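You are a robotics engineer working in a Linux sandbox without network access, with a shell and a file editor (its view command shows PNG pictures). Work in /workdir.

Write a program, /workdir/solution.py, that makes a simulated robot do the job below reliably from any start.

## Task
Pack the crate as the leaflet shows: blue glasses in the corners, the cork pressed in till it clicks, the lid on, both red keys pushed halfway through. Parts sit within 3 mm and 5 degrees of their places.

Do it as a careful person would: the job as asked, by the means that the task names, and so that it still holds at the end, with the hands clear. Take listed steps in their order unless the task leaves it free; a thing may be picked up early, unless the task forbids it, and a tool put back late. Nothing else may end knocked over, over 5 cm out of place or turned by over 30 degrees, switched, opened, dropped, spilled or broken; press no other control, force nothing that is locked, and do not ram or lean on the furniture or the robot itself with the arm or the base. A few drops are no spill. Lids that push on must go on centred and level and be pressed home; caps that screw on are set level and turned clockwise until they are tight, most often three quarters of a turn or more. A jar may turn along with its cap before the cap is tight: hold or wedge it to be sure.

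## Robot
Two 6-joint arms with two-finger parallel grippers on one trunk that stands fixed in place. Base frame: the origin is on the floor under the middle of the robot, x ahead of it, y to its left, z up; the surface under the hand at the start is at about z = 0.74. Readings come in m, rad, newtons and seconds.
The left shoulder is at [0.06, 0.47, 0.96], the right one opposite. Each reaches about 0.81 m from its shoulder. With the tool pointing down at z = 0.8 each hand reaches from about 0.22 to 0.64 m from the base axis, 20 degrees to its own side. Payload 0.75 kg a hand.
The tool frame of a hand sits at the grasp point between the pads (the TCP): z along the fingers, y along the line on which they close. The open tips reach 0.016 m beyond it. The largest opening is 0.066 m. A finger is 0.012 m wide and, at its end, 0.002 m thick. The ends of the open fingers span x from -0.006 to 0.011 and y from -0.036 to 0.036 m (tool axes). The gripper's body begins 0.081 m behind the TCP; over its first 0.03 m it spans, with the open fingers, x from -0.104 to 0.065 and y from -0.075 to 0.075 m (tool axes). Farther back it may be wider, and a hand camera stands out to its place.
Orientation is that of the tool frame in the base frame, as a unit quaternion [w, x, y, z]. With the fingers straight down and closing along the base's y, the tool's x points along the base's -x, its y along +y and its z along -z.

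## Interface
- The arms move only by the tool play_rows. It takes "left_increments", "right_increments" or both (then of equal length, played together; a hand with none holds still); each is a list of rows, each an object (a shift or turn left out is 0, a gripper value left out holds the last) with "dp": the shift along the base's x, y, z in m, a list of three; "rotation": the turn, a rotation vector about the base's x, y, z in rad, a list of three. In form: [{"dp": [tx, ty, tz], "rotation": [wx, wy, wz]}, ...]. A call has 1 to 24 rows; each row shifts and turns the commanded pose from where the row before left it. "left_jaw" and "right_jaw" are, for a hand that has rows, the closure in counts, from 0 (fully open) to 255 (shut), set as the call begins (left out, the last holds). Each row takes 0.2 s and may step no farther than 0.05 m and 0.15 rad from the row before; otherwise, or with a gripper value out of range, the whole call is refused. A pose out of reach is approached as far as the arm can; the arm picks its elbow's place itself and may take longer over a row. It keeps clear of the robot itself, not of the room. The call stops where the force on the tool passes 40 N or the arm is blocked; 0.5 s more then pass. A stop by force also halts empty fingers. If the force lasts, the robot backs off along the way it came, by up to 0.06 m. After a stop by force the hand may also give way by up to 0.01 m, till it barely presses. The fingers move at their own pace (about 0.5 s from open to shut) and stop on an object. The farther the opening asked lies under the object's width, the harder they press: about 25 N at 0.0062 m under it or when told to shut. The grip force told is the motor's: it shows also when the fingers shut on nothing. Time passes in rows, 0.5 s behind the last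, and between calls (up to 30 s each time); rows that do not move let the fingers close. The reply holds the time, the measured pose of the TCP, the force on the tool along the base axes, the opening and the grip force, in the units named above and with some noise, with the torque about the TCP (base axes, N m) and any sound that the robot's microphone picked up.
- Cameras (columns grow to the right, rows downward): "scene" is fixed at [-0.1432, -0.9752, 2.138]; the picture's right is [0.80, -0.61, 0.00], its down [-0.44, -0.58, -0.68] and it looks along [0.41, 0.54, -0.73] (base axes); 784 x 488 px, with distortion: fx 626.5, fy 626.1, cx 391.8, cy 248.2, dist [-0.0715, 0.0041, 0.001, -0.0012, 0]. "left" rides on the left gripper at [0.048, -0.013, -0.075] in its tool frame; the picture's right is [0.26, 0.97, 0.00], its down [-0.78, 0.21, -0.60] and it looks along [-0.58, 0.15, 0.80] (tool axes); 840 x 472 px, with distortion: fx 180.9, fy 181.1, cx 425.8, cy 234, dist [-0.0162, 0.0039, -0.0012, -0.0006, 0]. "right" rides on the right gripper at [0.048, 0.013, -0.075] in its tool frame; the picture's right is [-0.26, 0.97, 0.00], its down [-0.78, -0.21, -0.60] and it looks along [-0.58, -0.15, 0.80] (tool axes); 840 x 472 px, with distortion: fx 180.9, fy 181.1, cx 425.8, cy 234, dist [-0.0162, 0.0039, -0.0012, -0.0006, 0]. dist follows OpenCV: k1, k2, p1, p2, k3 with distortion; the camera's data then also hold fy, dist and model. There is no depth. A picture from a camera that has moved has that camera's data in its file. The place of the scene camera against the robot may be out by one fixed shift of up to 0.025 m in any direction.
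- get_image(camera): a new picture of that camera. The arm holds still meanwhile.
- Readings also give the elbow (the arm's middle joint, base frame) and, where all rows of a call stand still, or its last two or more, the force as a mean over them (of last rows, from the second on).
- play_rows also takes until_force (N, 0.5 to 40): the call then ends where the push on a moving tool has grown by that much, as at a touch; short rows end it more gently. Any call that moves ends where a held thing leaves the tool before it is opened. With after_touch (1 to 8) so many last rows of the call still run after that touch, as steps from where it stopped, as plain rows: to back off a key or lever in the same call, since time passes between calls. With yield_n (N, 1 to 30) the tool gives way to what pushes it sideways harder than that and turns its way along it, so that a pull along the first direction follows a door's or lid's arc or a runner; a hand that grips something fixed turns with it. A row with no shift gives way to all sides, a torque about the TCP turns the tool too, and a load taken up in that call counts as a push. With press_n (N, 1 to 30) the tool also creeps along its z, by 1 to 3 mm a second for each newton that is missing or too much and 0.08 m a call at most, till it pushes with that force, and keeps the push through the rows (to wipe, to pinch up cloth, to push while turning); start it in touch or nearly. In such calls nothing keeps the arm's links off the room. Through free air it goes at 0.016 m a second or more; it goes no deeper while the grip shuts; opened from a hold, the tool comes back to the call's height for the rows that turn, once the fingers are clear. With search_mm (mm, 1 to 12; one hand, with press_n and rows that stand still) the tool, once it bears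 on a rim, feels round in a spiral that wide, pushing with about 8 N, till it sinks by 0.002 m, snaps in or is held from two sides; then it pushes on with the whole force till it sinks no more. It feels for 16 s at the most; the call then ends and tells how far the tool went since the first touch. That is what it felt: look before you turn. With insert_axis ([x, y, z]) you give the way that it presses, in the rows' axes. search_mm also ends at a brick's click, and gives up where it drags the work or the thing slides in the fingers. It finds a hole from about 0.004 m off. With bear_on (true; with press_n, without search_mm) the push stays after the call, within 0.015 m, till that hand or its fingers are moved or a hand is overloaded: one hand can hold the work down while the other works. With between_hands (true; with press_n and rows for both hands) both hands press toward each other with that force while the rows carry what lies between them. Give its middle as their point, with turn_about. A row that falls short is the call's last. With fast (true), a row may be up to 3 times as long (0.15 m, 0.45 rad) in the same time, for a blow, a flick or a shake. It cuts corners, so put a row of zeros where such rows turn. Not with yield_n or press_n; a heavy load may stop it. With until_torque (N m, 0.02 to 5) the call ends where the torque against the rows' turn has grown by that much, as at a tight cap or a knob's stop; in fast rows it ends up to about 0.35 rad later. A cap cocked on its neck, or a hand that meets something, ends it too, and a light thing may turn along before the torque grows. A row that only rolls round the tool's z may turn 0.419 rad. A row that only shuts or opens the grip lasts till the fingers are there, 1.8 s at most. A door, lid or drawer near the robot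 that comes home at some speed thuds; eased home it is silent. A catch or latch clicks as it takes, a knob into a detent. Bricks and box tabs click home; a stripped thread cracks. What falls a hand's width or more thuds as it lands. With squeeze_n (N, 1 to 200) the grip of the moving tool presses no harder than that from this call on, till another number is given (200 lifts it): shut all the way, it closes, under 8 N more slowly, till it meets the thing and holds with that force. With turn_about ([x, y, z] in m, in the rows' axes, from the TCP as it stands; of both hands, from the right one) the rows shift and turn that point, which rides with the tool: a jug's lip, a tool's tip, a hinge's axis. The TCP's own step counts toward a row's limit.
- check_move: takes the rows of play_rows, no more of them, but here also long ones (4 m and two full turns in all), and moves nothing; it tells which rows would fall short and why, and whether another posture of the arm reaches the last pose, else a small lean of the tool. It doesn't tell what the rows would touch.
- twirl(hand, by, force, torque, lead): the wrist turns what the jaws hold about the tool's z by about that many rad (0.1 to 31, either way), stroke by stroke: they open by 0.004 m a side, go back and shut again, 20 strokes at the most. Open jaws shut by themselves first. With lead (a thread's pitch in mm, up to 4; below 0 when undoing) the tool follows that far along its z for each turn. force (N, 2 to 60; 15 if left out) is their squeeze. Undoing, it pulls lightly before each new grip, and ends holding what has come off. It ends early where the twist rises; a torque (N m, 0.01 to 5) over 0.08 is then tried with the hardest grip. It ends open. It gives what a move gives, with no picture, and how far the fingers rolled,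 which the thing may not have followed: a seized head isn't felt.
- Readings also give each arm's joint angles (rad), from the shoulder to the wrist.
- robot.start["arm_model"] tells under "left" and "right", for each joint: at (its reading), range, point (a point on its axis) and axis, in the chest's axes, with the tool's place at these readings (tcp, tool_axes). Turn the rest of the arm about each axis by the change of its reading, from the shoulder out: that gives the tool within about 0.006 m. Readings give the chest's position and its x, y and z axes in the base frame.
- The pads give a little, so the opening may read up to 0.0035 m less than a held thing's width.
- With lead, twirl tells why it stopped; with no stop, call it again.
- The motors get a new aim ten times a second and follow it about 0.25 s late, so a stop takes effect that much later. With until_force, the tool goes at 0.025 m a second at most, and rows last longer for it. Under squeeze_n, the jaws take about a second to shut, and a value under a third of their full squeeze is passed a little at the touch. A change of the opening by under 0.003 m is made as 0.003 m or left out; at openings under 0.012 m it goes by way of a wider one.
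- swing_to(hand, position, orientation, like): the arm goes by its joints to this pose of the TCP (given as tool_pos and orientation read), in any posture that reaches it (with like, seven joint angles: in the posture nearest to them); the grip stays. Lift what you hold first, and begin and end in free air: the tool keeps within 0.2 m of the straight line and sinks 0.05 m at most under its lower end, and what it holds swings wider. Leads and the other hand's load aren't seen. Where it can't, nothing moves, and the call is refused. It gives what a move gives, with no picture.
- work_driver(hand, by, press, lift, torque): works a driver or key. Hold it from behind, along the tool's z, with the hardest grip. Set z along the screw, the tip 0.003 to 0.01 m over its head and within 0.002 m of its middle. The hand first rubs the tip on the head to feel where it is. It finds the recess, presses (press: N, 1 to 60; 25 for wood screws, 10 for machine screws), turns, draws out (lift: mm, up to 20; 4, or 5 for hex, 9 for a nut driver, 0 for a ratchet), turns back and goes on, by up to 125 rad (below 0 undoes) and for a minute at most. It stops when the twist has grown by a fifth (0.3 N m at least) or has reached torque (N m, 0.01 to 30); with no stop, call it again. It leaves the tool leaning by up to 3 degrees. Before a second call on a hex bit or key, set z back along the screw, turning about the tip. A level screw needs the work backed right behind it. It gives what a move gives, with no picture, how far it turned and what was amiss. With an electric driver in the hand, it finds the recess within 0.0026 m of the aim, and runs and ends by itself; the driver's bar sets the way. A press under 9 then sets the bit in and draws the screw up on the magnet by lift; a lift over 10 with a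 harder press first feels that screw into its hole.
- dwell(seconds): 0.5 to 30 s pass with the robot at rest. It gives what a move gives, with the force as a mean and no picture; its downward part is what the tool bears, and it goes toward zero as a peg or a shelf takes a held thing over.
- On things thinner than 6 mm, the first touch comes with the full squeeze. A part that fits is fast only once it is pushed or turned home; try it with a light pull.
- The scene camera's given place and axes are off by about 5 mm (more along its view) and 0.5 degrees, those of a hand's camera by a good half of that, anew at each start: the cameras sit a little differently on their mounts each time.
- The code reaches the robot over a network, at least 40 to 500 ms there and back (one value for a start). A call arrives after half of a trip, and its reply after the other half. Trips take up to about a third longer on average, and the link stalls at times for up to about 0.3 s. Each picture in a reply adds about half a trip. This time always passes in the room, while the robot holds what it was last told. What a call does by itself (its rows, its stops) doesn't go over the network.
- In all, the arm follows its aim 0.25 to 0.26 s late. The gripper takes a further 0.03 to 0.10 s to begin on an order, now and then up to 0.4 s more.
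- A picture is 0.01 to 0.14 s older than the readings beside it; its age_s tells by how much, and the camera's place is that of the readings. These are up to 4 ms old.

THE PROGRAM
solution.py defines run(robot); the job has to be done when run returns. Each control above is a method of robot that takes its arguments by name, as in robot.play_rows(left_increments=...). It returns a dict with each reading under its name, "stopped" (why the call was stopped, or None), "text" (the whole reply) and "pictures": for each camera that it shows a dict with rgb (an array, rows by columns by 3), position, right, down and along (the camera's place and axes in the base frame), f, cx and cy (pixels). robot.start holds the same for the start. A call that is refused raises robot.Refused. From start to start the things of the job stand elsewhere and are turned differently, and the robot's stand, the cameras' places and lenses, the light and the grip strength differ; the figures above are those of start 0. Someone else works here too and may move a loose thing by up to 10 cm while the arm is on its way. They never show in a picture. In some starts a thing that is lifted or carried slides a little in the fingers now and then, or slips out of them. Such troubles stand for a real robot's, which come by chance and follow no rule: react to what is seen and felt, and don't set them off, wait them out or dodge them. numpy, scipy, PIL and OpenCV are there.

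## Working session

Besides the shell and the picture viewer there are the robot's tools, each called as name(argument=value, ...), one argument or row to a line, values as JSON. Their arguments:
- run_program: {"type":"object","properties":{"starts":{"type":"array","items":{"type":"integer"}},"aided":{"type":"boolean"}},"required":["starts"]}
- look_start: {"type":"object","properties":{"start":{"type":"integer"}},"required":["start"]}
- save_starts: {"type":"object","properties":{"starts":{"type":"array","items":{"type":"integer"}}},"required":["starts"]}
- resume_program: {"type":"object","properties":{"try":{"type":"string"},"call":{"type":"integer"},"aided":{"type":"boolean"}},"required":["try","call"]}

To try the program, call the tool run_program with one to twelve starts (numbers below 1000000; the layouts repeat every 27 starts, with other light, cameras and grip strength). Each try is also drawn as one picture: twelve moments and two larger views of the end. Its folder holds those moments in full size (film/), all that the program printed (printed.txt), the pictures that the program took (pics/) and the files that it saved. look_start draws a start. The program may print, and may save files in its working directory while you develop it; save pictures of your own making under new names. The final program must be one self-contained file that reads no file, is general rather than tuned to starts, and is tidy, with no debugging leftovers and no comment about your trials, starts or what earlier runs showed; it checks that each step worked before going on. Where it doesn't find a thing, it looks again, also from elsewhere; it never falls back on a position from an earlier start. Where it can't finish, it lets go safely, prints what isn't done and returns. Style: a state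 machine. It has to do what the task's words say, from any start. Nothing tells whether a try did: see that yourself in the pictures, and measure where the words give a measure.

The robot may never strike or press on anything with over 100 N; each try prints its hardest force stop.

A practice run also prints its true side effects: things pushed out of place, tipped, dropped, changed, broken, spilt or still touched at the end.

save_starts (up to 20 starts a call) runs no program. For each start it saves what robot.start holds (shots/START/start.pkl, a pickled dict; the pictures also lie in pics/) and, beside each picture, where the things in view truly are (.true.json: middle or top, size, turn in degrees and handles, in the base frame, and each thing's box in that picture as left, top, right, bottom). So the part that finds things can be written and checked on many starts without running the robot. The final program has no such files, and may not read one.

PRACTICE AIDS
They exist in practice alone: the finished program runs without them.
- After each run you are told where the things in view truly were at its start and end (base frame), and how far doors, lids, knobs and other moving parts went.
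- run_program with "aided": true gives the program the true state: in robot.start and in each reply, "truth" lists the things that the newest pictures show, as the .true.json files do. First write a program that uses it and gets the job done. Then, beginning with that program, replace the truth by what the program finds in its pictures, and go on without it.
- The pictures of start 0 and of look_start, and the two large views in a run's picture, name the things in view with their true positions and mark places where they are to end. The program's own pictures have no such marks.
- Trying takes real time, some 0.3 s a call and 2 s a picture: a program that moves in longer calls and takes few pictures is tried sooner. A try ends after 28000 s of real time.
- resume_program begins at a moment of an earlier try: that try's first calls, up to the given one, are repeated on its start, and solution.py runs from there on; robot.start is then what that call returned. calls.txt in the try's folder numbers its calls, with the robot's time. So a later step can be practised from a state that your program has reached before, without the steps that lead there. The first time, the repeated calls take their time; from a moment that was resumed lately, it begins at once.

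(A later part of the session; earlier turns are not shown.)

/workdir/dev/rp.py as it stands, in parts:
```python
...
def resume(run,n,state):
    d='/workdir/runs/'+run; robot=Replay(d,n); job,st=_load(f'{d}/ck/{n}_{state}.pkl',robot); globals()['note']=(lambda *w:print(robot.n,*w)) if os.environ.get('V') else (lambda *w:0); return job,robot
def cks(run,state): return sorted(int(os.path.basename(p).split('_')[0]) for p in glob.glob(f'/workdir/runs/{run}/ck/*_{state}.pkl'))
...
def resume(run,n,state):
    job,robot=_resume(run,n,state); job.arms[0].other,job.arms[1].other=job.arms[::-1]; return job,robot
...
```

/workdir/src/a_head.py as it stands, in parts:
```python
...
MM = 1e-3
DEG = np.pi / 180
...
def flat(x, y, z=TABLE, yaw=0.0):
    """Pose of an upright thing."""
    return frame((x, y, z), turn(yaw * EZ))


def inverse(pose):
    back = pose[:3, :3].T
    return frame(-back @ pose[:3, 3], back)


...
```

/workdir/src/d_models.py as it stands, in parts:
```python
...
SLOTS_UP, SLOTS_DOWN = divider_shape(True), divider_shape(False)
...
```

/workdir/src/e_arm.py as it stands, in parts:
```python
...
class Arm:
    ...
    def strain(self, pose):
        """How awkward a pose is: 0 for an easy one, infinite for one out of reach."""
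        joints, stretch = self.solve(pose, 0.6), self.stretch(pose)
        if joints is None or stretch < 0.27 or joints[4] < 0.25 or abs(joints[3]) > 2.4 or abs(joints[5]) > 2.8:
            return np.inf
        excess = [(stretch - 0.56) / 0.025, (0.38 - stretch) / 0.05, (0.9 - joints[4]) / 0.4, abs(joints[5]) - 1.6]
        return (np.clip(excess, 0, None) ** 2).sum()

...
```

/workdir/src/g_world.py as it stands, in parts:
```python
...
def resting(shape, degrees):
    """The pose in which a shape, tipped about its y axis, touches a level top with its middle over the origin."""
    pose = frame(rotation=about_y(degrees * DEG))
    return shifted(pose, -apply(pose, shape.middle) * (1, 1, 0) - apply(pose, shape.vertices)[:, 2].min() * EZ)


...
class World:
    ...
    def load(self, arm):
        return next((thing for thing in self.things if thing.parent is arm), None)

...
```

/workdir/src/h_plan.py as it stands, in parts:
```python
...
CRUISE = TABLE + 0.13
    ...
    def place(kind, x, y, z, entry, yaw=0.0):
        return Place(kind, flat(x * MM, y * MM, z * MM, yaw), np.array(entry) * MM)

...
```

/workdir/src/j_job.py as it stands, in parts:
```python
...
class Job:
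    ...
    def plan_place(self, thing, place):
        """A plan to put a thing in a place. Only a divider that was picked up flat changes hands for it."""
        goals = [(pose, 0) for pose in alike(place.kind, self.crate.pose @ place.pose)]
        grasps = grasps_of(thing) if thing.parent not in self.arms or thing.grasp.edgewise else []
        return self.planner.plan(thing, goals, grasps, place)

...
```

```bash
cd /workdir; cat src/j_job.py
```

```text
# ---------------------------------------------------------------- the job

WORK_SPOT = flat(0.315, 0.0)  # both hands reach all of the crate here
OFFERS = [(flat(x, 0, CRUISE + 0.04, side * np.pi / 2) @ resting(SLOTS_UP, 45), 0)
          for x in (0.37, 0.42) for side in (-1, 1)]
PATIENCE = 8  # troubles in a row before giving up
MOST_STEPS = 800


class Job:
    """The state machine. Each state is a method that returns the next one."""

    def __init__(self, robot):
        self.robot, self.arms = robot, [Arm(robot, hand) for hand in HANDS]
        self.arms[0].other, self.arms[1].other = self.arms[::-1]
        self.world = World()
        self.pilot, self.planner = Pilot(self.arms, self.world), Planner(self.arms, self.world)
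        self.scout = Scout(self.pilot)
        self.todo, self.undone, self.way = places_in_crate(), [], []
        self.plan = self.crate = self.tool = self.retreat = None
        self.troubles = self.redone = self.moves = 0  # since a place was last filled
        self.watched, self.inspections = False, 3
        self.drawn = np.zeros(3)  # how far the rack has been slid
        self.searched = []  # the views of the last search
        self.settling = {arm: np.zeros(3) for arm in self.arms}  # how far a glass ends from its aim, in the tool's axes
        self.state = self.wake

    def run(self):
        for _ in range(MOST_STEPS):
            try:
                self.state = self.state()
            except Exception as trouble:  # a failed step, a refused call or a fit that broke down
                print("trouble:", trouble)
                self.troubles += 1
                self.state = self.recover if self.crate else self.survey
                if self.troubles >= PATIENCE:
                    self.state = self.give_up if self.troubles < PATIENCE + 3 else None
            if self.state is None:
                break
        for place in self.undone + self.todo:
            print(f"not done: the {place.kind.name} is not in its place")

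    # -- states: finding things

    def wake(self):
        for arm in self.arms:
            arm.swing(arm.solve(self.pilot.home(arm)))
        return self.survey

    def survey(self):
        views = self.scout.survey(self.troubles * (-1) ** self.troubles * 12 * DEG)
        self.scout.find_missing(self.todo, views)
        self.crate, self.troubles = self.world.one(Kinds.crate), 0
        return self.choose

    def recover(self):
        """Frees the hands of what is not safely held, and lifts them."""
        for arm in self.arms:
            load, working = self.world.load(arm), self.plan and arm is self.plan.arm
            if load and load.grasp.sliding:
                load.put(levelled(load.pose))
            elif load and not arm.grips(load.grasp.width):
                self.world.forget(load)
            if working and not self.world.load(arm):
                arm.jaws(max(arm.opening, release_opening(self.plan.grasp, self.plan.place)))
            elif working and self.retreat is not None:
                arm.line(self.retreat, 0.006, free=False)
            self.pilot.rise(arm)
        self.retreat = None
        return self.search

    def search(self):
        """Looks again with the free hands: where the trouble was, and if need be over the whole table."""
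        def update():
            self.scout.take_stock(views)
            self.scout.find_missing(self.todo, views)
            self.scout.find_fallen(self.todo, views)

        free, views, self.scout.effort = [arm for arm in self.arms if not self.world.load(arm)], [], self.troubles
        spot, turned = self.plan and self.plan.thing.middle, self.troubles // 2 * (-1) ** self.troubles * 12 * DEG
        for arm in free:
            arm.jaws(FULL_OPENING)
            views += self.scout.look_round(arm, spot, turned) if self.plan and self.troubles else []
        if views:
            update()
        lacking = self.todo and self.todo[0].kind in self.world.missing(self.todo)
        if free and (not views or self.troubles > 1 or lacking):
            views += [view for arm in free for view in self.scout.look_over(arm, turned)]
            update()
        self.searched = views
        return self.choose

    # -- states: deciding

    def choose(self):
        if not self.todo:
            return self.finish if self.undone else self.tidy
        if self.todo[0].kind is Kinds.lid and self.inspections:
            return self.inspect
        if self.moves > 2 * PATIENCE:
            return self.give_up
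        self.plan, self.moves = None, self.moves + 1
        self.plan = self.plan_room() or self.plan_packing()
        if self.plan.thing.parent is self.plan.arm:
            return self.carry if self.plan.place else self.put_down
        return self.approach

    def in_the_way(self, way, pose, shape):
        """Whether a thing at a pose would meet the crate on its way over some stops, or lie too near it at the last."""
        stops = [self.crate.pose, *way]
        poses = [stepped(a, difference(b, a) * share) for a, b in zip(stops, way) for share in (0.2, 0.4, 0.6, 0.8, 1)]
        near = [gap(CRATE, crate, shape, pose, 0.03) for crate in stops[:1] + poses]
        return near[-1] < 0.025 or min(near) < min(0.012, near[0] - 3 * MM)

    def plan_room(self):
        """The next step in bringing the crate to the work spot, if it is not there and can be drawn there."""
        self.way, here = [], self.crate.pose
        away = size(difference(WORK_SPOT, here)[:2]) > 0.025
        plan = away and self.planner.plan(self.crate, [(WORK_SPOT, 0)], sliding_grasps_of(self.crate))
        if not plan:
            return None
        others = [thing for thing in self.world.apart_from(self.crate) if thing.parent not in (self.crate, *self.arms)]
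        ways = [[WORK_SPOT]] + [[flat(x, here[1, 3] * share), WORK_SPOT]
                                for x, share in ((0.37, 1), (0.32, 1), (0.32, 0.5), (here[0, 3], 0))]
        blocked = [([thing for thing in others if self.in_the_way(way, thing.pose, thing.shape)], way) for way in ways]
        things, self.way = min(blocked, key=lambda entry: sum(thing.shape.radius for thing in entry[0]))
        shifts = (self.plan_shift(thing) for thing in things if thing.shape.radius < 0.05)
        return next(filter(None, shifts), plan)

    def plan_place(self, thing, place):
        """A plan to put a thing in a place. Only a divider that was picked up flat changes hands for it."""
        goals = [(pose, 0) for pose in alike(place.kind, self.crate.pose @ place.pose)]
        grasps = grasps_of(thing) if thing.parent not in self.arms or thing.grasp.edgewise else []
        return self.planner.plan(thing, goals, grasps, place)

    def cost_from(self, thing, pose, planning):
        """The cost of a plan if a thing lay at a pose."""
        local, parent = thing.local, thing.parent
        thing.put(pose)
        plan = planning()
        thing.local, thing.parent = local, parent
        return plan.cost if plan else 20

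    def free_spots(self, thing):
        """The best few spots that are free for a thing, each with a cost."""
        spots = []
        for x, y in product((0.27, 0.33, 0.39), (0.2, 0.26, 0.32, 0.38, -0.2, -0.26, -0.32)):
            room = min(other.shape.distance(apply(inverse(other.pose), [(x, y, TABLE + 3 * MM)]))[0]
                       for other in self.world.apart_from(thing))
            standing = flat(x, y) @ thing.kind.rests[0]
            if room > thing.shape.radius + 0.02 and not self.in_the_way(self.way, standing, thing.shape):
                spots.append((0.1 / room + 4 * size(thing.middle[:2] - (x, y)) + 10 * abs(abs(y) - 0.23), x, y))
        return sorted(spots)[:4]

    def landings(self, thing, poses, outlook):
        """Goals at free spots. The thing comes to rest as in the first pose, also from the others.

        `outlook` plans what follows.
        """
        kind, lying, goals = thing.kind, is_tipped(poses[0]), []
        yaws = np.arange(0, (2 * np.pi if lying else kind.period or 1e-3) - 1e-6, 30 * DEG)
        for (cost, x, y), yaw in product(self.free_spots(thing), yaws):
            spot = flat(x, y, yaw=yaw)
            cost += self.cost_from(thing, spot @ poses[0], outlook) if outlook else 0
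            for pose in poses:
                toppling = 4 * size(difference(settled(pose), pose)[3:])
                goals += [(turned @ pose, cost + toppling) for turned in ([spot] if lying else alike(kind, spot))]
        return goals

    def plan_shift(self, thing, place=None):
        """A plan to put a thing at a free spot: upright and handy for a place, or else lying and handy for that.

        A divider cannot stand alone; it is held out for the other hand instead.
        """
        def plan(goals):
            return self.planner.plan(thing, goals, [] if thing.parent in self.arms else rough_grasps_of(thing))

        kind, side = thing.kind, tilt_of(thing.kind.rests[-1]) / DEG
        tipped = bool(side) and (thing.parent in self.arms or is_tipped(thing.pose))
        tilts = [0] + [20, -20] * tipped + [160, -160] * (tipped and kind is Kinds.key)
        poses = [resting(kind.shape, degrees) for degrees in tilts]
        outlook = place and (lambda: self.plan_place(thing, place))
        upright = OFFERS if tipped and kind.tight and place else self.landings(thing, poses, outlook)
        lying = [flat(0, 0, 0, np.pi * (sign < 0)) @ resting(kind.shape, sign * (side + more))
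                 for more, sign in product((0, 20, -20), (1, -1))]
        return plan(upright) or tipped and plan(self.landings(thing, lying, place and (lambda: plan(upright))))

    def plan_draw(self, thing, step):
        """A plan to draw the rack or the lid a step nearer, the way that leaves it most room."""
        arm = min(self.arms, key=lambda arm: size(thing.middle - arm.shoulder))
        others = [other for other in self.world.apart_from(thing) if other.parent is not thing]
        goals, yaws = [], np.arange(-24, 25, 12) * DEG if thing.kind is Kinds.lid else [0]
        for aside, yaw in product(np.arange(-40, 41, 20) * DEG, yaws):
            shift = -step / np.cos(aside) * about_z(arm.heading(thing.middle) + aside)[:, 0]
            goal = shifted(thing.pose @ flat(0, 0, 0, yaw), shift)
            room = min(gap(thing.shape, goal, other.shape, other.pose, 0.01) for other in others)
            goals.append((goal, aside**2 + yaw**2 + 300 * (0.01 - room)))
        return self.planner.plan(thing, goals, sliding_grasps_of(thing))

    def plan_packing(self):
        """A plan that fills the next place, or else clears it, or else brings a thing for it within reach."""
        def distance(thing):
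            return size((thing.middle - apply(self.crate.pose, place.pose[:3, 3]))[:2])

        place = self.todo[0]
        spare = sorted((thing for thing in self.world.apart_from(self.crate) if not thing.place), key=distance)
        loads = [thing for thing in spare if thing.parent in self.arms]
        blocking = [thing for thing in spare if thing.parent is self.crate
                    and (is_tipped(thing.pose) or distance(thing) < place.kind.shape.high[1] + 0.02)]
        things = loads or blocking[:1] or [thing for thing in spare if thing.kind is place.kind]
        if not things:
            raise Trouble(f"no {place.kind.name} is in sight")
        fitting = [thing for thing in things if thing.kind is place.kind]
        ready = [thing for thing in fitting if not (set(blocking) - {thing} or loads and self.troubles > 2)]
        neighbours = [other for other in spare if other.shape.radius < 0.05 and not loads
                      and 0 < size(other.middle - things[0].middle) < 0.1]
        far = [thing for thing in things[:1] if min(size(thing.middle - arm.shoulder) for arm in self.arms) > 0.6]
        plans = chain((self.plan_place(thing, place) for thing in ready),
                      (self.plan_shift(thing, place if thing in fitting else None)
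                       for thing in things if not thing.tight or thing.parent is self.crate),
                      (self.plan_draw(thing.parent, 0.022)
                       for thing in far if thing.parent in self.world.all(Kinds.rack)),
                      (self.plan_draw(thing, 0.04) for thing in far if thing.kind is Kinds.lid),
                      (self.plan_shift(thing) for thing in neighbours))
        plan = next(filter(None, plans), None)
        if not plan:
            raise Trouble(f"the {things[0].kind.name} is out of reach")
        return plan

    # -- states: taking and moving

    def side_views(self):
        """Views of a fallen divider from elsewhere; the hand that takes it cannot judge its tilt alone."""
        if self.plan.thing.parent in self.arms:
            return [self.pilot.look(self.plan.thing.parent)]
        return list(self.searched) if self.plan.grasp.edgewise else []

    def approach(self):
        """Comes down over the thing, and looks at it twice on the way."""
        arm, thing, grasp = self.plan.arm, self.plan.thing, self.plan.grasp
        tool, views = thing.pose @ grasp.pose, self.side_views()
        note("take", thing.kind.name, arm.hand, round(self.plan.cost, 1), thing.middle / MM, "lean", round(np.arccos(min(-tool[2, 2], 1)) / DEG), "stretch", round(arm.stretch(tool), 3), "to", self.plan.goal[:3, 3] / MM)
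        if thing.parent not in self.arms:
            self.pilot.park(arm.other)
        self.pilot.travel(arm, shifted(tool, 0.06 * upward(tool)), False)
        arm.jaws(grasp.opening)
        for doubt in (1.0, 0.6):
            if doubt < 1:
                arm.line(shifted(tool, 0.03 * upward(tool)))
            views.append(self.pilot.look(arm))
            if not self.scout.track(thing, views, doubt, 0.33):
                raise Trouble(f"the {thing.kind.name} is not where it was")
            tool, expected = thing.pose @ grasp.pose, tool
            if size(difference(tool, expected)[3:]) > 30 * DEG or np.isinf(self.planner.pick(arm, thing, grasp)):
                return self.choose
        return self.grip

    def grip(self):
        arm, thing, grasp = self.plan.arm, self.plan.thing, self.plan.grasp
        tool, source, former = thing.pose @ grasp.pose, thing.parent, thing.grasp
        arm.line(shifted(tool, 6 * MM * upward(tool)), 0.008)
        arm.creep(shifted(tool, -5.5 * MM * EZ * grasp.edgewise), PAD, 1.5 * MM)
        miss = difference(inverse(arm.pose) @ tool @ frame(PAD), frame(PAD))
        arm.jaws(0, grasp.edgewise)
        note("  shut", miss / U, "opening", round(arm.opening / MM, 1), arm.force)
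        if not arm.grips(grasp.width):
            self.planner.shunned.append((arm, tool))
            if thing.kind.tight or self.planner.shunned[1:] and thing.shape.radius < 0.05:
                self.world.forget(thing)
            arm.jaws(grasp.opening)
            raise Trouble(f"the fingers missed the {thing.kind.name}")
        thing.origin = thing.pose
        thing.local = frame(PAD) @ nudge(miss * (1, 0, 1, 0, 1, 0)) @ frame(-PAD) @ grasp.held
        thing.parent, thing.grasp, arm.heard = arm, grasp, ""
        if grasp.sliding:
            return self.drag
        if source in self.arms:
            source.jaws(former.width + 7 * MM)
            source.line(source.pose @ frame(-0.05 * EZ), 0.01)
        if source is self.crate and self.plan.place:
            arm.line(shifted(arm.pose, self.entry), 0.006, free=False)
        arm.line(shifted(arm.pose, 0.025 * upward(arm.pose)), 0.008)
        return self.carry if self.plan.place else self.put_down

    def let_go(self):
        arm = self.plan.arm
        arm.jaws(release_opening(self.plan.grasp, self.plan.place))
        self.retreat = None
        arm.line(shifted(arm.pose, 0.03 * upward(arm.pose)), 0.008)

    def drag(self):
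        """Slides a thing over the table."""
        arm, thing = self.plan.arm, self.plan.thing
        for stop in self.way if thing is self.crate else [self.plan.goal]:
            arm.line(shifted(stop @ inverse(thing.local), 1 * MM * EZ), 0.008, free=False)
        thing.put(levelled(thing.pose))
        if thing.kind is Kinds.rack:
            self.drawn += difference(thing.pose, thing.origin)[:3] * (1, 1, 0)
        self.let_go()
        if not self.scout.track(thing, self.pilot.look_at(arm, thing.middle, 0.24), 4):
            raise Trouble(f"the {thing.kind.name} is not where it was put")
        thing.put(levelled(thing.pose))
        if thing is self.crate and len(self.scout.calibration.landmarks) < 2:
            self.scout.recalibrate(thing)
            if self.world.missing(self.todo):
                return self.search
        return self.choose

    def put_down(self):
        """Sets the thing in hand on the table; a goal in the air is where the other hand takes it."""
        arm, thing, goal = self.plan.arm, self.plan.thing, self.plan.goal
        tool = goal @ inverse(thing.local)
        self.pilot.park(arm.other)
        self.pilot.travel(arm, tool)
        if goal[2, 3] > CRUISE:
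            return self.choose
        arm.line(shifted(tool, 0.012 * EZ))
        arm.creep(tool, thing.local[:3, 3], 4 * MM)
        note("  down", difference(goal, thing.pose) / U, arm.opening / MM, arm.force)
        thing.put(squared(thing.kind, settled(goal)))
        self.let_go()
        if not self.scout.track(thing, [self.pilot.look(arm)], 1.5):
            raise Trouble(f"the {thing.kind.name} is not where it was put")
        return self.choose

    # -- states: packing

    @property
    def entry(self):
        return self.crate.pose[:3, :3] @ self.plan.place.entry

    def seat(self, crate):
        """Where the part in hand is to end, with the crate at a pose."""
        pose, kind = self.plan.place.pose, self.plan.place.kind
        if kind is Kinds.cork:
            pose = flat(*self.world.one(Kinds.flask).local[:2, 3], pose[2, 3])
        return nearest_alike(kind, crate @ pose, self.plan.goal)

    def both_views(self):
        return [self.pilot.look(arm) for arm in [self.plan.arm] + [self.plan.arm.other] * self.watched]

    def measure_hold(self, doubt):
        """Looks how the part sits in the fingers, and works out the tool's pose at which it will be seated."""
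        arm, thing = self.plan.arm, self.plan.thing
        if not arm.grips(thing.grasp.width):
            raise Trouble(f"the {thing.kind.name} has slipped from the fingers")
        spread, views = np.array([2.5 * MM, 0.5 * MM, 2.5 * MM, 1 * DEG, 3 * DEG, 1 * DEG]), self.both_views()
        for factor in (doubt, 2.5, 4):
            crate = self.scout.compare(thing, views, arm.pose @ frame(PAD), factor * spread)
            if crate is not None:
                self.tool = self.seat(crate) @ inverse(thing.local)
                return
        raise Trouble(f"the {thing.kind.name} does not show in the fingers")

    def to_go(self):
        """How far the part in hand still is from its seat, along its way in."""
        return difference(self.plan.thing.pose, self.tool @ self.plan.thing.local)[:3] @ unit(self.entry)

    def carry(self):
        """Brings the part over its place, and the other hand's camera to where it can watch."""
        arm, thing, watcher = self.plan.arm, self.plan.thing, self.plan.arm.other
        tool = self.seat(self.crate.pose) @ inverse(thing.local)
        hover = shifted(tool, self.entry + 9 * MM * EZ)
        self.pilot.park(watcher)
        self.pilot.travel(arm, shifted(hover, 0.012 * EZ))
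        self.watched = thing.shape is not GLASS and self.pilot.post(watcher, thing, [hover, tool, arm.pose])
        note("  watcher", self.watched, watcher.pose[:3, 3] / MM, watcher.pose[:3, 2])
        self.measure_hold(1.0)
        return self.lower if thing.shape is GLASS else self.enter

    def enter(self):
        """Lines the part up at the brink of its place and starts it in; tries anew if it catches."""
        arm, thing, entry = self.plan.arm, self.plan.thing, self.entry
        upright, depth = entry[2] > size(entry) / 2, min(9 * MM, 0.7 * size(entry)) + 4 * MM * (thing.kind is Kinds.key)
        for attempt in range(1, 5):
            arm.line(shifted(self.tool, entry + 9 * MM * EZ), 0.012)
            self.measure_hold(0.5)
            brink = shifted(self.tool, entry + 2.5 * MM * EZ * upright)
            arm.creep(brink, thing.local[:3, 3], lever=0.01 + thing.shape.radius * bool(thing.kind.period))
            note("  brink", difference(thing.pose, brink @ thing.local) / U, arm.force)
            self.retreat, before = shifted(arm.pose, 4 * MM * unit(entry)), thing.local
            if upright:
                arm.creep(shifted(self.tool, entry - depth * EZ), thing.local[:3, 3], 3 * MM, 0)
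            else:
                onward = (size(entry) - depth - self.to_go()) * unit(entry)
                arm.line(shifted(arm.pose, onward), 0.003, free=False, sag=2 * MM * attempt)
            if thing.kind.period:
                self.measure_hold(0.7)
            note("  probe", difference(thing.pose, shifted(self.tool, entry - depth * unit(entry)) @ thing.local) / U, arm.force)
            turned = size(difference(thing.local, before)[3:])
            if self.to_go() < size(entry) - depth + 4 * MM and turned < (1.5 if upright else 6) * DEG:
                return self.press if thing.kind is Kinds.cork else self.push if thing.kind.period else self.lower
            arm.line(self.retreat, 0.006, free=False)
            arm.line(shifted(self.tool, entry + 0.03 * EZ))
        raise Trouble(f"the {thing.kind.name} does not go in")

    def push(self):
        """Slides a guided part home."""
        arm, thing = self.plan.arm, self.plan.thing
        arm.line(shifted(self.tool, -1 * MM * EZ), 0.005, free=False)
        for _ in range(4 * (thing.kind is Kinds.key)):
            self.measure_hold(0.7)
            note("  pushed", difference(thing.pose, self.tool @ thing.local) / U, arm.force)
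            if abs(self.to_go()) < 1.3 * MM:
                break
            arm.line(shifted(arm.pose, -self.to_go() * unit(self.entry)), 0.003, free=False)
        return self.release

    def lower(self):
        """Stands a loose part in the middle of its cell."""
        arm, thing = self.plan.arm, self.plan.thing
        if thing.shape is GLASS:
            arm.line(shifted(self.tool, self.entry + 0.035 * EZ))
        arm.line(shifted(self.tool, 9 * MM * EZ), 0.008)
        self.measure_hold(0.6)
        allowance = self.tool[:3, :3] @ self.settling[arm] * (1, 1, 0) * (thing.shape is GLASS)
        arm.creep(shifted(self.tool, -0.3 * MM * EZ - allowance), thing.local[:3, 3], 0.7 * MM, 0)
        return self.release

    def press(self):
        """Presses the cork, harder each time, till it is heard to snap in; it is then one with the flask."""
        arm, cork, flask = self.plan.arm, self.plan.thing, self.world.one(Kinds.flask)
        for force in (9, 14, 20, 27, 0):
            if any(sound in arm.heard for sound in ("snap", "click")):
                break
            if self.to_go() < -5 * MM:
                self.let_go()
                raise Trouble("the fingers have slid down the cork")
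            if not force:
                raise Trouble("the cork does not click")
            arm.press(force, cork.local[:3, 3])
            note("  pressed", force, difference(cork.pose, self.tool @ cork.local) / U, arm.force, arm.heard)
        self.world.things = self.world.apart_from(cork, flask)
        self.todo[0] = flask.place._replace(kind=Kinds.corked)
        corked = self.world.add(Kinds.corked, cork.local @ frame((0, 0, -CORK_SEAT * MM)), arm)
        self.plan = self.plan._replace(thing=corked, place=self.todo[0])
        return self.release

    def release(self):
        thing, seat = self.plan.thing, self.seat(self.crate.pose)
        note("  seated", difference(thing.pose, self.tool @ thing.local) / U, self.plan.arm.force, round(self.plan.arm.opening / MM, 1))
        thing.put(seat if thing.kind.tight else frame((*thing.pose[:2, 3], seat[2, 3]), seat[:3, :3]), self.crate)
        thing.place, thing.astray = self.todo.pop(0), False
        self.let_go()
        return self.check

    def verify(self, thing, views, tolerance):
        """Measures a packed thing; its place is opened again if it is not there, or not true enough."""
        def measured(shift, height, tilt):
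            doubts = np.r_[shift, shift, height, [tilt] * 3]
            return self.scout.compare(thing, views, frame(thing.middle), doubts) is not None

        def miss():
            return difference(thing.local @ frame(thing.shape.middle), seat @ frame(thing.shape.middle))

        place, tight = thing.place, thing.kind.tight
        spread = np.array([0.6 * MM, 1.2 * MM, 0.3 * DEG] if tight else [1.5 * MM, 0.8 * MM, 1 * DEG])
        shows = measured(*spread) or measured(*3 * spread)
        seat = nearest_alike(thing.kind, place.pose, thing.local)
        seated = shows and abs(miss()[2]) < 3 * MM and size(miss()[3:]) < 4 * DEG
        note("  check0", thing.kind.name, shows, miss() / U)
        if seated and not thing.kind.period:
            thing.local = shifted(seat, miss()[:3] * (1, 1, 0))
            measured(1.5 * MM, 0.1 * MM, 0.15 * DEG)
        note("  check", thing.kind.name, shows, miss() / U)
        if seated and size(miss()[:2]) < (3 * MM if tight else tolerance):
            thing.local = seat if tight else thing.local
            return True
        thing.place = None
        self.todo.insert(0, place)
        if not shows:
            self.world.forget(thing)
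            raise Trouble(f"the {thing.kind.name} does not show in its place")
        return False

    def check(self):
        arm, thing, place = self.plan.arm, self.plan.thing, self.plan.place
        good = self.verify(thing, self.both_views(), min(1.9 + 0.25 * self.redone, 2.8) * MM)
        if thing.shape is GLASS:
            miss = thing.middle - apply(self.crate.pose @ place.pose, GLASS.middle)
            self.settling[arm] += 0.3 * self.tool[:3, :3].T @ (miss * (1, 1, 0)).clip(-2.5 * MM, 2.5 * MM)
        if good:
            self.troubles = self.redone = self.moves = 0
            self.planner.shunned = []
        else:
            self.redone += 1
        return self.choose

    def inspect(self):
        """Looks over the flask and the glasses once more before the lid hides them."""
        views = [view for arm in self.arms[::-1] for view in self.pilot.look_at(arm, self.crate.middle, 0.2)]
        results = [self.verify(thing, views, 2.7 * MM)
                   for thing in self.world.all(Kinds.corked, Kinds.blue, Kinds.orange) if thing.place]
        self.inspections = 0 if all(results) else self.inspections - 1
        return self.choose

    # -- states: ending

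    def tidy(self):
        """Slides the rack back if it has been drawn far from where it stood."""
        rack, self.plan, self.moves = self.world.one(Kinds.rack), None, self.moves + 1
        if size(self.drawn) > 0.035 and self.moves <= 3:
            goals = [(shifted(rack.pose, -share * self.drawn), 5 * (1 - share)) for share in (1, 0.75, 0.5)]
            self.plan = self.planner.plan(rack, goals, sliding_grasps_of(rack))
        return self.approach if self.plan else self.finish

    def give_up(self):
        """Puts down what is in the hands."""
        self.undone, self.todo = self.undone + self.todo, []
        self.recover()
        for load in filter(None, map(self.world.load, self.arms)):
            self.plan = self.plan_shift(load) or self.planner.plan(load, [(load.origin, 0)], [])
            if self.plan:
                return self.put_down
        return self.finish

    def finish(self):
        for arm in self.arms:
            self.pilot.park(arm)
        return None


def run(robot):
    Job(robot).run()
```

```bash
cd /workdir; cat src/h_plan.py; cat dev/k6.py
```

```text
# ---------------------------------------------------------------- grasps and plans

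CRUISE = TABLE + 0.13
Grasp = namedtuple("Grasp", "pose held width opening cost edgewise sliding", defaults=[False, False])
Place = namedtuple("Place", "kind pose entry")
Plan = namedtuple("Plan", "cost arm thing grasp goal place")


def grasps_at(points, headings, leans, width, opening, cost=0.0, twist=0.0, base=np.eye(4)):
    """Tool poses in a thing's axes, and its pose in the tool's once the fingers have shut and turned it by `twist`.

    Lengths are in millimetres and angles in degrees.
    """
    def tool(point, heading, lean):
        axes = pointing(heading * DEG, lean * DEG)
        return base @ frame(np.array(point) * MM - axes @ PAD, axes)

    return [Grasp(tool(point, heading + twist, lean), inverse(tool(point, heading, lean)),
                  width * MM, opening * MM, cost + ((lean - 5) / 25) ** 2)
            for point, heading, lean in product(points, headings, leans)]


def handle_grasps(alongs, height, leans):
    """Grasps of the lid's handle; the fingers may turn the lid as they shut."""
    return [grasp for twist, along in product(range(-36, 37, 12), alongs)
            for grasp in grasps_at([(along, 0, height)], (0, 180), leans, 18, 40 + abs(twist) / 2,
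                                   (twist / 15) ** 2 + min(abs(along), 15) / 4, twist)]


def sliding_grasps_of(thing):
    """The ways to hold the crate, the rack or the lid to slide it over the table."""
    grasps = {Kinds.crate: grasps_at([(-85.5, 0, 44), (85.5, 0, 44)], (90, -90), range(0, 45, 5), 9, 28),
              Kinds.rack: grasps_at([(x, 0, 17) for x in RACK_SLOTS], (90, -90), range(0, 35, 10), 16, 28),
              Kinds.lid: handle_grasps((-38, -24, 24, 38), 26, range(30, 64, 4))}
    return [grasp._replace(sliding=True) for grasp in grasps[thing.kind]]


def grasps_of(thing, neck_leans=(0, 10, 20)):
    """The ways to hold a thing for its place, deep in the fingers if there is room."""
    kind, all_round = thing.kind, range(0, 360, 15)
    if kind is Kinds.key:
        ends = [(0, -17, 0), (0, 17, 0)] if thing.pose[2, 2] > 0.7 else []
        return grasps_at(ends, (90, -90), range(-20, 50, 10), 12, 30)
    if kind is Kinds.lid:
        return handle_grasps((-10, 0, 10), 23, range(0, 54, 4))
    if kind in (Kinds.flask, Kinds.corked, Kinds.cork):
        return grasps_at([(0, 0, 15 if kind is Kinds.cork else 52.5)], all_round, neck_leans, 24.8, 43)
    if kind.shape is GLASS:
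        return [grasp for height, opening, cost in ((50, 56, 0), (58, 56, 3), (58, 49, 5))
                for grasp in grasps_at([(0, 0, height)], all_round, range(0, 45, 10), 40.5, opening, cost)]
    return [grasp for height, cost in ((25, 0), (30, 2))
            for grasp in grasps_at([(0, 0, height)], (90, -90), range(-20, 45, 10), 3, 20, cost)]


def rough_grasps_of(thing):
    """The ways to hold a thing from above however it lies, to move it somewhere handier or to turn it over."""
    kind, tilt, leans = thing.kind, np.arctan2(-thing.pose[2, 0], thing.pose[2, 2]), range(-45, 55, 5)
    if kind is Kinds.key:
        upright = thing.pose[2, 2] > 0.7
        base = np.eye(4) if upright else frame(rotation=about_y(-np.pi / 2))
        grasps = grasps_at([(0, 0, 2)], (0, 180), leans, 54, 66, 0.5, base=base)
        for twist in range(-45, 46, 15):
            grasps += grasps_at([(0, 0, 0)], (90, -90), (-30, -15, *range(0, 55, 5)), 12 if upright else 16,
                                32 + abs(twist) / 3, (twist / 25) ** 2, twist, base)
        return grasps
    if not is_tipped(thing.pose) or kind is Kinds.lid:
        return grasps_of(thing, range(-40, 41, 10))
    if kind.period:
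        base = frame(kind.shape.middle, about_y(-np.pi / 2))
        return [grasp._replace(edgewise=True)
                for along, lean, opening in product((-44, 44, -72, 72, -81, 81), range(0, 45, 10), (56, 49))
                for grasp in grasps_at([(0, along, 4.5 + 5 * np.sin(lean * DEG))], (90, -90), [lean], 42, opening,
                                       lean / 8 + (abs(along) - 44) / 8 + (56 - opening) / 4, base=base)]
    girths = ([(24, 38, 0.3), (36, 39, 0), (48, 40, 0.3), (58, 41, 1)] if kind.shape is GLASS
              else [(12, 24.8, 0)] if kind is Kinds.cork else [(24, 46.6, 0), (52, 24.8, 2)])
    twists = range(0, 180, 30) if is_inverted(thing.pose) else [0]
    return [grasp for (height, width, cost), (spare, tight), twist in product(girths, ((15, 0), (7, 2)), twists)
            for grasp in grasps_at([(0, 0, 0)], (0, 180), leans, width, width + spare,
                                   cost + tight, twist, frame(height * MM * EZ, about_y(-tilt)))]


def places_in_crate():
    """What goes where, in the leaflet's order. `entry` leads from a place to where the part comes free."""
    def place(kind, x, y, z, entry, yaw=0.0):
        return Place(kind, flat(x * MM, y * MM, z * MM, yaw), np.array(entry) * MM)

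    over_walls = (0, 0, WALL_TOP - FLOOR)
    return [*(place(Kinds.slots_up, a * PITCH / 2, 0, FLOOR, over_walls) for a in (1, -1)),
            *(place(Kinds.slots_down, 0, a * PITCH / 2, FLOOR, over_walls, np.pi / 2) for a in (-1, 1)),
            place(Kinds.flask, 0, 0, FLOOR, over_walls),
            place(Kinds.cork, 0, 0, FLOOR + CORK_SEAT, (0, 0, 8)),
            *(place(Kinds.blue, a * PITCH, b * PITCH, FLOOR, over_walls) for b, a in product((1, -1), repeat=2)),
            *(place(Kinds.orange, a * PITCH, b * PITCH, FLOOR, over_walls)
              for a, b in ((0, 1), (1, 0), (0, -1), (-1, 0))),
            place(Kinds.lid, 0, 0, POST_SHOULDER, (0, 0, POST_TOP - POST_SHOULDER)),
            *(place(Kinds.key, 0, a * TENON, LID_TOP + 8, (0, -a * 35, 0)) for a in (-1, 1))]


def alike(kind, pose):
    """The poses in which a thing fills the same place."""
    return [pose @ flat(0, 0, 0, yaw) for yaw in np.arange(0, 2 * np.pi - 1e-6, kind.period or 15 * DEG)]


def clearance(tool, opening, things, level=TABLE, most=8 * MM):
    """The room round a hand. Its body must keep farther off than its fingers."""
    for shape, spare in ((fingers(round(opening / MM)), 0), (HAND_BODY, 6 * MM)):
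        most = min(most, foot(shape, tool) - level - 2 * spare + 2 * MM)
        for thing in things:
            if most > 0:
                most = gap(shape, tool, thing.shape, thing.pose, most + spare) - spare
    return most


def upward(tool):
    """The way up that keeps a thing midway between the fingers."""
    return unit(EZ - tool[2, 1] * tool[:3, 1])


def hand_at(pose, opening):
    return [Part(fingers(round(opening / MM)), pose), Part(HAND_BODY, pose)]


def release_opening(grasp, place):
    """How far the fingers open to let go; in the crate there is little room."""
    return max(grasp.width + 7 * MM, 14 * MM) if place else grasp.opening


class Planner:
    """Picks the arm and the grasp by which a thing gets to one of several poses with the most ease and room."""

    def __init__(self, arms, world):
        self.arms, self.world = arms, world
        self.shunned = []  # arms and tool poses with which a grasp has failed

    def station(self, arm, tool, opening, offsets, things, level=TABLE):
        """The cost of being at a pose and at some offsets from it."""
        poses = [shifted(tool, offset) for offset in ((0, 0, 0), *offsets)]
        strain = max(arm.strain(pose) for pose in poses)
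        room = min(clearance(pose, opening, things, level) for pose in poses) if np.isfinite(strain) else 0
        return strain + (8 * MM / room - 1) if room > 1.2 * MM else np.inf

    def pick(self, arm, thing, grasp):
        """The cost of getting the fingers round a thing. As a last resort they may roll a toppled neighbour aside."""
        tool = thing.pose @ grasp.pose
        if gap(HAND_BODY, tool, thing.shape, thing.pose, 4 * MM) < 4 * MM:
            return np.inf
        others, turned = self.world.apart_from(thing), tool @ grasp.held
        jostles = size(difference(turned, thing.pose)[3:]) > DEG and any(
            gap(thing.shape, turned, other.shape, other.pose, 2 * MM) < 2 * MM
            for other in others if other is not thing.parent)
        firm = [other for other in others if other.kind.period or not is_tipped(other.pose)]
        holder = hand_at(thing.parent.pose, thing.parent.opening) if thing.parent in self.arms else []
        level, above = min(foot(thing.shape, thing.pose), TABLE), [0.03 * upward(tool)]
        cost = self.station(arm, tool, grasp.opening, above, others + holder, level)
        if np.isinf(cost) and firm != others:
            if clearance(shifted(tool, 9 * MM * EZ), grasp.opening, others, level) > 0:
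                cost = 10 + self.station(arm, tool, grasp.opening, above, firm + holder, level)
        return cost + 4 * jostles

    def plan(self, thing, goals, grasps, place=None):
        """The best plan, or None.

        `goals` are pairs of a pose and its own cost. A held thing is taken over only with the grasps given;
        one that cannot be stood aside goes on as first planned, though it may sit a little otherwise in the fingers.
        """
        options = [(0, 0, arm, thing.grasp._replace(held=held)) for arm in self.arms if thing.parent is arm
                   for held in [thing.local] + [thing.grasp.held] * thing.kind.tight]
        for arm, grasp in product([arm for arm in self.arms if not self.world.load(arm)], grasps):
            tool = thing.pose @ grasp.pose
            failures = sum(other is arm and size(difference(pose, tool)[3:]) < 25 * DEG for other, pose in self.shunned)
            cost = grasp.cost + 2 * failures
            options.append((cost + arm.strain(tool), cost, arm, grasp))
        others = [other for other in self.world.apart_from(thing) if other.parent is not thing]
        entry = self.world.one(Kinds.crate).pose[:3, :3] @ place.entry if place else np.zeros(3)
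        way_in = [entry + 0.025 * EZ, entry] + [entry / 3, entry * 2 / 3] * bool(size(entry) > 2 * entry[2])
        best, known, poses = Plan(np.inf, *[None] * 5), {}, np.reshape([goal for goal, _ in goals], (-1, 4, 4))
        for bound, cost, arm, grasp in sorted(options, key=lambda option: option[0]):
            if bound >= best.cost:
                break
            ends, opening = poses @ inverse(grasp.held), release_opening(grasp, place)
            level = abs(ends[:, 2, 1]) < np.where(poses[:, 2, 3] > CRUISE, 0.8, 0.3)
            sound = np.flatnonzero(level & (ends[:, 2, 2] < -0.4))
            if len(sound) and thing.parent is not arm:
                cost += self.pick(arm, thing, grasp)
            for end, (goal, extra) in ((ends[k], goals[k]) for k in sound):
                if cost + extra < best.cost:
                    key = (arm, opening, (end.round(3) + 0.0).tobytes())
                    if key not in known:
                        known[key] = self.station(arm, end, opening, way_in, others)
                    if cost + extra + known[key] < best.cost:
                        best = Plan(cost + extra + known[key], arm, thing, grasp, goal, place)
        return best if best.arm else None


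# ---------------------------------------------------------------- getting about


class Pilot:
    """Moves the hands over the things on the table, and takes pictures."""

    def __init__(self, arms, world):
        self.arms, self.world = arms, world

    def parts(self, arm, pose):
        """The hand and its load as shapes, with the tool at a pose."""
        load = self.world.load(arm)
        return hand_at(pose, arm.opening) + ([Part(load.shape, pose @ load.local)] if load else [])

    def lowest(self, arm, pose):
        """The lowest point of the hand and its load, which may hang a little askew."""
        load = self.world.load(arm)
        heights = [foot(*part) for part in self.parts(arm, pose)]
        return min(*heights, heights[-1] - 0.1 * load.shape.radius if load else np.inf)

    def room(self, arm, pose, most):
        """The distance from a hand and its load to the other hand and the leaflet."""
        other = arm.other
        around = self.parts(other, other.pose) + [(thing.shape, thing.pose) for thing in self.world.all(Kinds.leaflet)]
        return min(gap(*part, *obstacle, most) for part in self.parts(arm, pose) for obstacle in around)

    def raised(self, arm, pose, reach=0.596):
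        """A pose lifted clear of everything on the table, and drawn in where that takes it out of reach."""
        pose = shifted(pose, max(CRUISE - self.lowest(arm, pose), 0) * EZ)
        outward = unit((apply(pose, -WRIST * EZ) - arm.shoulder) * (1, 1, 0))
        return shifted(pose, -1.1 * max(arm.stretch(pose) - reach, 0) * outward)

    def rise(self, arm):
        """Lifts a hand straight up, slowly if it reaches far; by the shoulder alone where the wrist cannot follow."""
        pose, pace = self.raised(arm, arm.pose), 0.01 if arm.stretch(arm.pose) > 0.55 else 0.02
        lift = pose[2, 3] - arm.pose[2, 3]
        if lift > 8 * MM:
            arm.follow(arm.straight(pose, pace) or arm.sweep(arm.joints, arm.joints - np.eye(6)[1] * lift / 0.35))

    def route(self, arm, goal):
        """The readings on a way over to above the goal, and the room that it leaves."""
        start, goal, routes = arm.pose, self.raised(arm, goal), []
        for via in ([], [start], [goal], [start, goal]):
            stops = [arm.solve(pose, 0.605) for pose in [self.raised(arm, pose, 0.48) for pose in via] + [goal]]
            if any(joints is None for joints in stops):
                continue
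            path = [joints for a, b in zip([arm.joints] + stops, stops) for joints in arm.sweep(a, b)]
            lifted = [arm.solve(self.raised(arm, arm.pose_at(joints), 0.6), 0.605) for joints in path]
            path = [old if new is None or size(new - old) > 0.5 else new for old, new in zip(path, lifted)]
            routes.append((min(self.room(arm, arm.pose_at(joints), 25 * MM) for joints in path), path))
            if routes[-1][0] >= min(self.room(arm, start, 25 * MM), self.room(arm, goal, 25 * MM)) - 1 * MM:
                break
        return max(routes, key=lambda route: route[0], default=(0, None))

    def travel(self, arm, goal, insist=True):
        """Goes up, and over to above the goal; the other hand makes way if need be."""
        self.rise(arm)
        if arm.calls > 25:
            arm.swing(arm.joints)
        room, path = self.route(arm, goal)
        if room < 10 * MM and insist:
            self.park(arm.other, False)
            room, path = self.route(arm, goal)
        if room <= 0:
            raise Trouble(f"there is no free way for the {arm.hand} hand")
        arm.follow(path)

    def home(self, arm):
        """The pose in which a hand waits; a load stays about level."""
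        lean = min(np.arccos(-arm.pose[2, 2]), 40 * DEG) if self.world.load(arm) else 10 * DEG
        return frame((0.39 + 0.1 * np.sin(lean - 10 * DEG), 0.45 * arm.side, 0.98), pointing(0, lean))

    def park(self, arm, insist=True):
        if size(difference(self.home(arm), arm.pose)[:3]) > 0.03:
            self.travel(arm, self.home(arm), insist)

    def viewpoint(self, arm, target, distance, turned=0.0, roll=0.0, aside=0.0):
        """A pose from which the camera sees a point, as steeply and from as near that distance as may be."""
        least, best = np.inf, None
        for lean, factor, extra in product(np.arange(10, 55, 5) * DEG, (1, 1.13, 1.27, 1.42, 1.6), (0, -0.3, 0.3)):
            axes = pointing(arm.heading(target) + turned + extra, lean, roll)
            sight = factor * distance * unit(np.array([-0.1, np.tan(aside), 1]))
            pose = frame(target - axes @ (arm.mount[:3, 3] + sight), axes)
            cost = lean / (15 * DEG) + 6 * (factor - 1) + 2 * abs(extra) + 0.5 * arm.strain(pose)
            if cost < least and self.lowest(arm, pose) > CRUISE and self.room(arm, pose, 0.03) >= 0.03:
                least, best = cost, pose
        return best

    def post(self, arm, thing, tools):
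        """Takes an idle hand to where it best sees what the other one holds at the first of some poses."""
        worker, view = arm.other, copy(arm.view)
        busy = [part for tool in tools for part in self.parts(worker, tool)]
        pose = tools[0] @ thing.local
        target = apply(pose, thing.shape.middle)
        hiding = busy[:2] + [(other.shape, other.pose) for other in self.world.things
                             if size(other.middle - target) < 0.15 and other is not thing]
        view.screens = [(fingers(round(arm.opening / MM)), inverse(arm.mount))]
        own = unit(target - apply(tools[0], worker.mount[:3, 3]))

        def worth(tool):
            strain, back = arm.strain(tool), inverse(tool @ arm.mount)
            if strain > 3 or (abs(view.project(apply(back, target)) - view.centre + (0, 100)) > (330, 110)).any():
                return 0
            count = Trace(view, thing.shape, back @ pose, [(shape, back @ at) for shape, at in hiding], 4.0).count
            return count * (1.1 - (own @ unit(target - inverse(back)[:3, 3])) ** 2) / (1 + 0.1 * strain)

        options = [(1.4 * worth(arm.pose), arm.pose)]
        for bearing, distance, aside, lean in product(np.arange(-150, 151, 20) * DEG, (0.17, 0.21, 0.25, 0.29),
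                                                      (-1, 0, 1), (15 * DEG, 40 * DEG)):
            bearing += arm.heading(target)
            axes = pointing(bearing + aside * 50 * DEG, lean)
            tool = self.raised(arm, frame(target - distance * about_z(bearing)[:, 0] - axes @ arm.mount[:3, 3], axes))
            options.append((worth(tool), tool))
        for value, tool in sorted(options, key=lambda option: -option[0]):
            gaps = (gap(*part, *obstacle, 0.035) for part in self.parts(arm, tool) for obstacle in busy)
            if value > 0 and min(gaps) >= 0.035:
                if tool is options[0][1]:
                    return True
                room, path = self.route(arm, tool)
                if room >= 20 * MM:
                    arm.follow(path)
                    return True
        return False

    def look(self, arm):
        view, other = arm.look(), arm.other
        view.screens += [(shape, inverse(view.pose) @ pose) for shape, pose in self.parts(other, other.pose)[:2]]
        return view

    def look_at(self, arm, target, distance, *angles):
        """A list of one view of a point, or of none if no pose gives one."""
        self.park(arm.other)
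        pose = self.viewpoint(arm, np.array(target), distance, *angles)
        if pose is None:
            return []
        self.travel(arm, pose)
        return [self.look(arm)]
from l3 import *
for run,n in (('029_start251',262),('029_start248',275)):
  n=[k for k in cks(run,'choose') if k>=n][0]
  job,robot=resume(run,n,'choose'); w=job.world; t=w.load(job.arms[0]); a=job.arms[1]; place=job.todo[0]
  print(run,n,t.middle/MM,t.pose[:3,2],t.pose[:3,1],'holder',job.arms[0].pose[:3,3]/MM,job.arms[0].pose[:3,2],t.grasp.edgewise,'held at',inverse(t.local)[:3,3]/MM,place.pose[:3,3]/MM)
  others=w.apart_from(t); entry=job.crate.pose[:3,:3]@place.entry; out=[]
  for g in grasps_of(t):
    c=job.planner.pick(a,t,g); es=[job.planner.station(a,goal@inverse(g.held),.014,[entry+.025*EZ,entry],others) for goal in alike(t.kind,job.crate.pose@place.pose)]
    out.append('%d/%.0f:%.0f|%.0f'%(round((g.pose[2,3]+(g.pose[:3,:3]@PAD)[2])/MM),np.degrees(np.arctan2(g.pose[1,2],-g.pose[2,2]))*np.sign(g.pose[0,1]),c,min(es)))
  print(' '.join(out))
```

```bash
cd /workdir/dev; cat l3.py | head -60; cat > k7.py <<'E'
from l3 import *
import time
for run,n in (('029_start251',262),('029_start248',275)):
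  n=[k for k in cks(run,'choose') if k>=n][0]
  job,robot=resume(run,n,'choose'); w=job.world; t=w.load(job.arms[0]); a=job.arms[1]; place=job.todo[0]; h=job.arms[0]
  print(run,n,place.pose[:3,3]/MM, 'holder',h.hand,'held at',inverse(t.local)[:3,3]/MM)
  keep=h.pose
  for x,y,yaw in product((0.33,0.37,0.42,0.47),(-0.06,0,0.06),(-40,-20,0,20,40)):
    for side in (-1,1):
      pose=flat(x,y,CRUISE+0.04,side*np.pi/2+yaw*DEG)@resting(SLOTS_UP,45)
      tool=pose@inverse(t.local)
      if tool[2,2]>-0.4 or abs(tool[2,1])>0.8: continue
      s=h.strain(tool)
      if not np.isfinite(s): continue
      h.pose=tool
      t0=time.time(); p=job.plan_place(t,place)
      if p: print(x,y,yaw,side,'holder %.1f'%s,'plan %.1f'%p.cost,p.arm.hand,'%.2fs'%(time.time()-t0))
  h.pose=keep
E
timeout 500 python k7.py 2>&1 | tail -70
```

```text
from rp import *
import rp,sys
np.set_printoptions(precision=1,suppress=True,linewidth=200)
def views_after(run,n,state='search'):
    job,robot=resume(run,n,state); views=[]
    for a in job.arms: a.gentle=False
    L=robot.L; i=n-robot.off+1
    nxt=min([int(os.path.basename(p).split('_')[0]) for p in glob.glob(f'/workdir/runs/{run}/ck/*.pkl') if int(os.path.basename(p).split('_')[0])>n]+[10**6])
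    while robot.n<nxt and i<len(L):
        nm,k,r=L[i]; i+=1
        if nm=='get_image': views.append(job.pilot.look(job.arms[HANDS.index(k['camera'])]))
        else:
            robot.n+=1
            for a in job.arms:
                if a.hand+'_tool_pos' in r: a._read(r)
    return job,robot,views
if __name__=='__main__':
  for run,n in (('017_start51',400),('017_start51',517),('017_start51',539),('017_start51',579),('017_start46',190)):
    job,robot,views=views_after(run,n); w=job.world
    w.things=[t for t in w.things if not isinstance(t.parent,Arm)]
    print(run,n,len(views),[ (t['name'],t['centre'],t['yaw'],t['tilt']) for t in robot.truth if t['tilt'] not in(0,180)])
    t0=time.time()
    job.scout.take_stock(views); job.scout.find_missing(job.todo,views); print('missing',{k.name:c for k,c in w.missing(job.todo).items()},time.time()-t0)
    job.scout.find_fallen(job.todo,views); print('missing',{k.name:c for k,c in w.missing(job.todo).items()},time.time()-t0)
    try:
        job.choose(); p=job.plan; print('PLAN',p.cost,p.arm.hand,p.thing.kind.name,p.thing.middle,p.goal[:3,3],tilt_of(p.goal)/DEG,bool(p.place),time.time()-t0)
    except Trouble as e: print('TROUBLE',e)
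029_start251 262 [ 0.  27.5  7.5] holder left held at [-13.4 -39.3  21. ]
Traceback (most recent call last):
  File "/workdir/dev/k7.py", line 15, in <module>
    h.pose=tool
    ^^^^^^
AttributeError: property 'pose' of 'Arm' object has no setter
```

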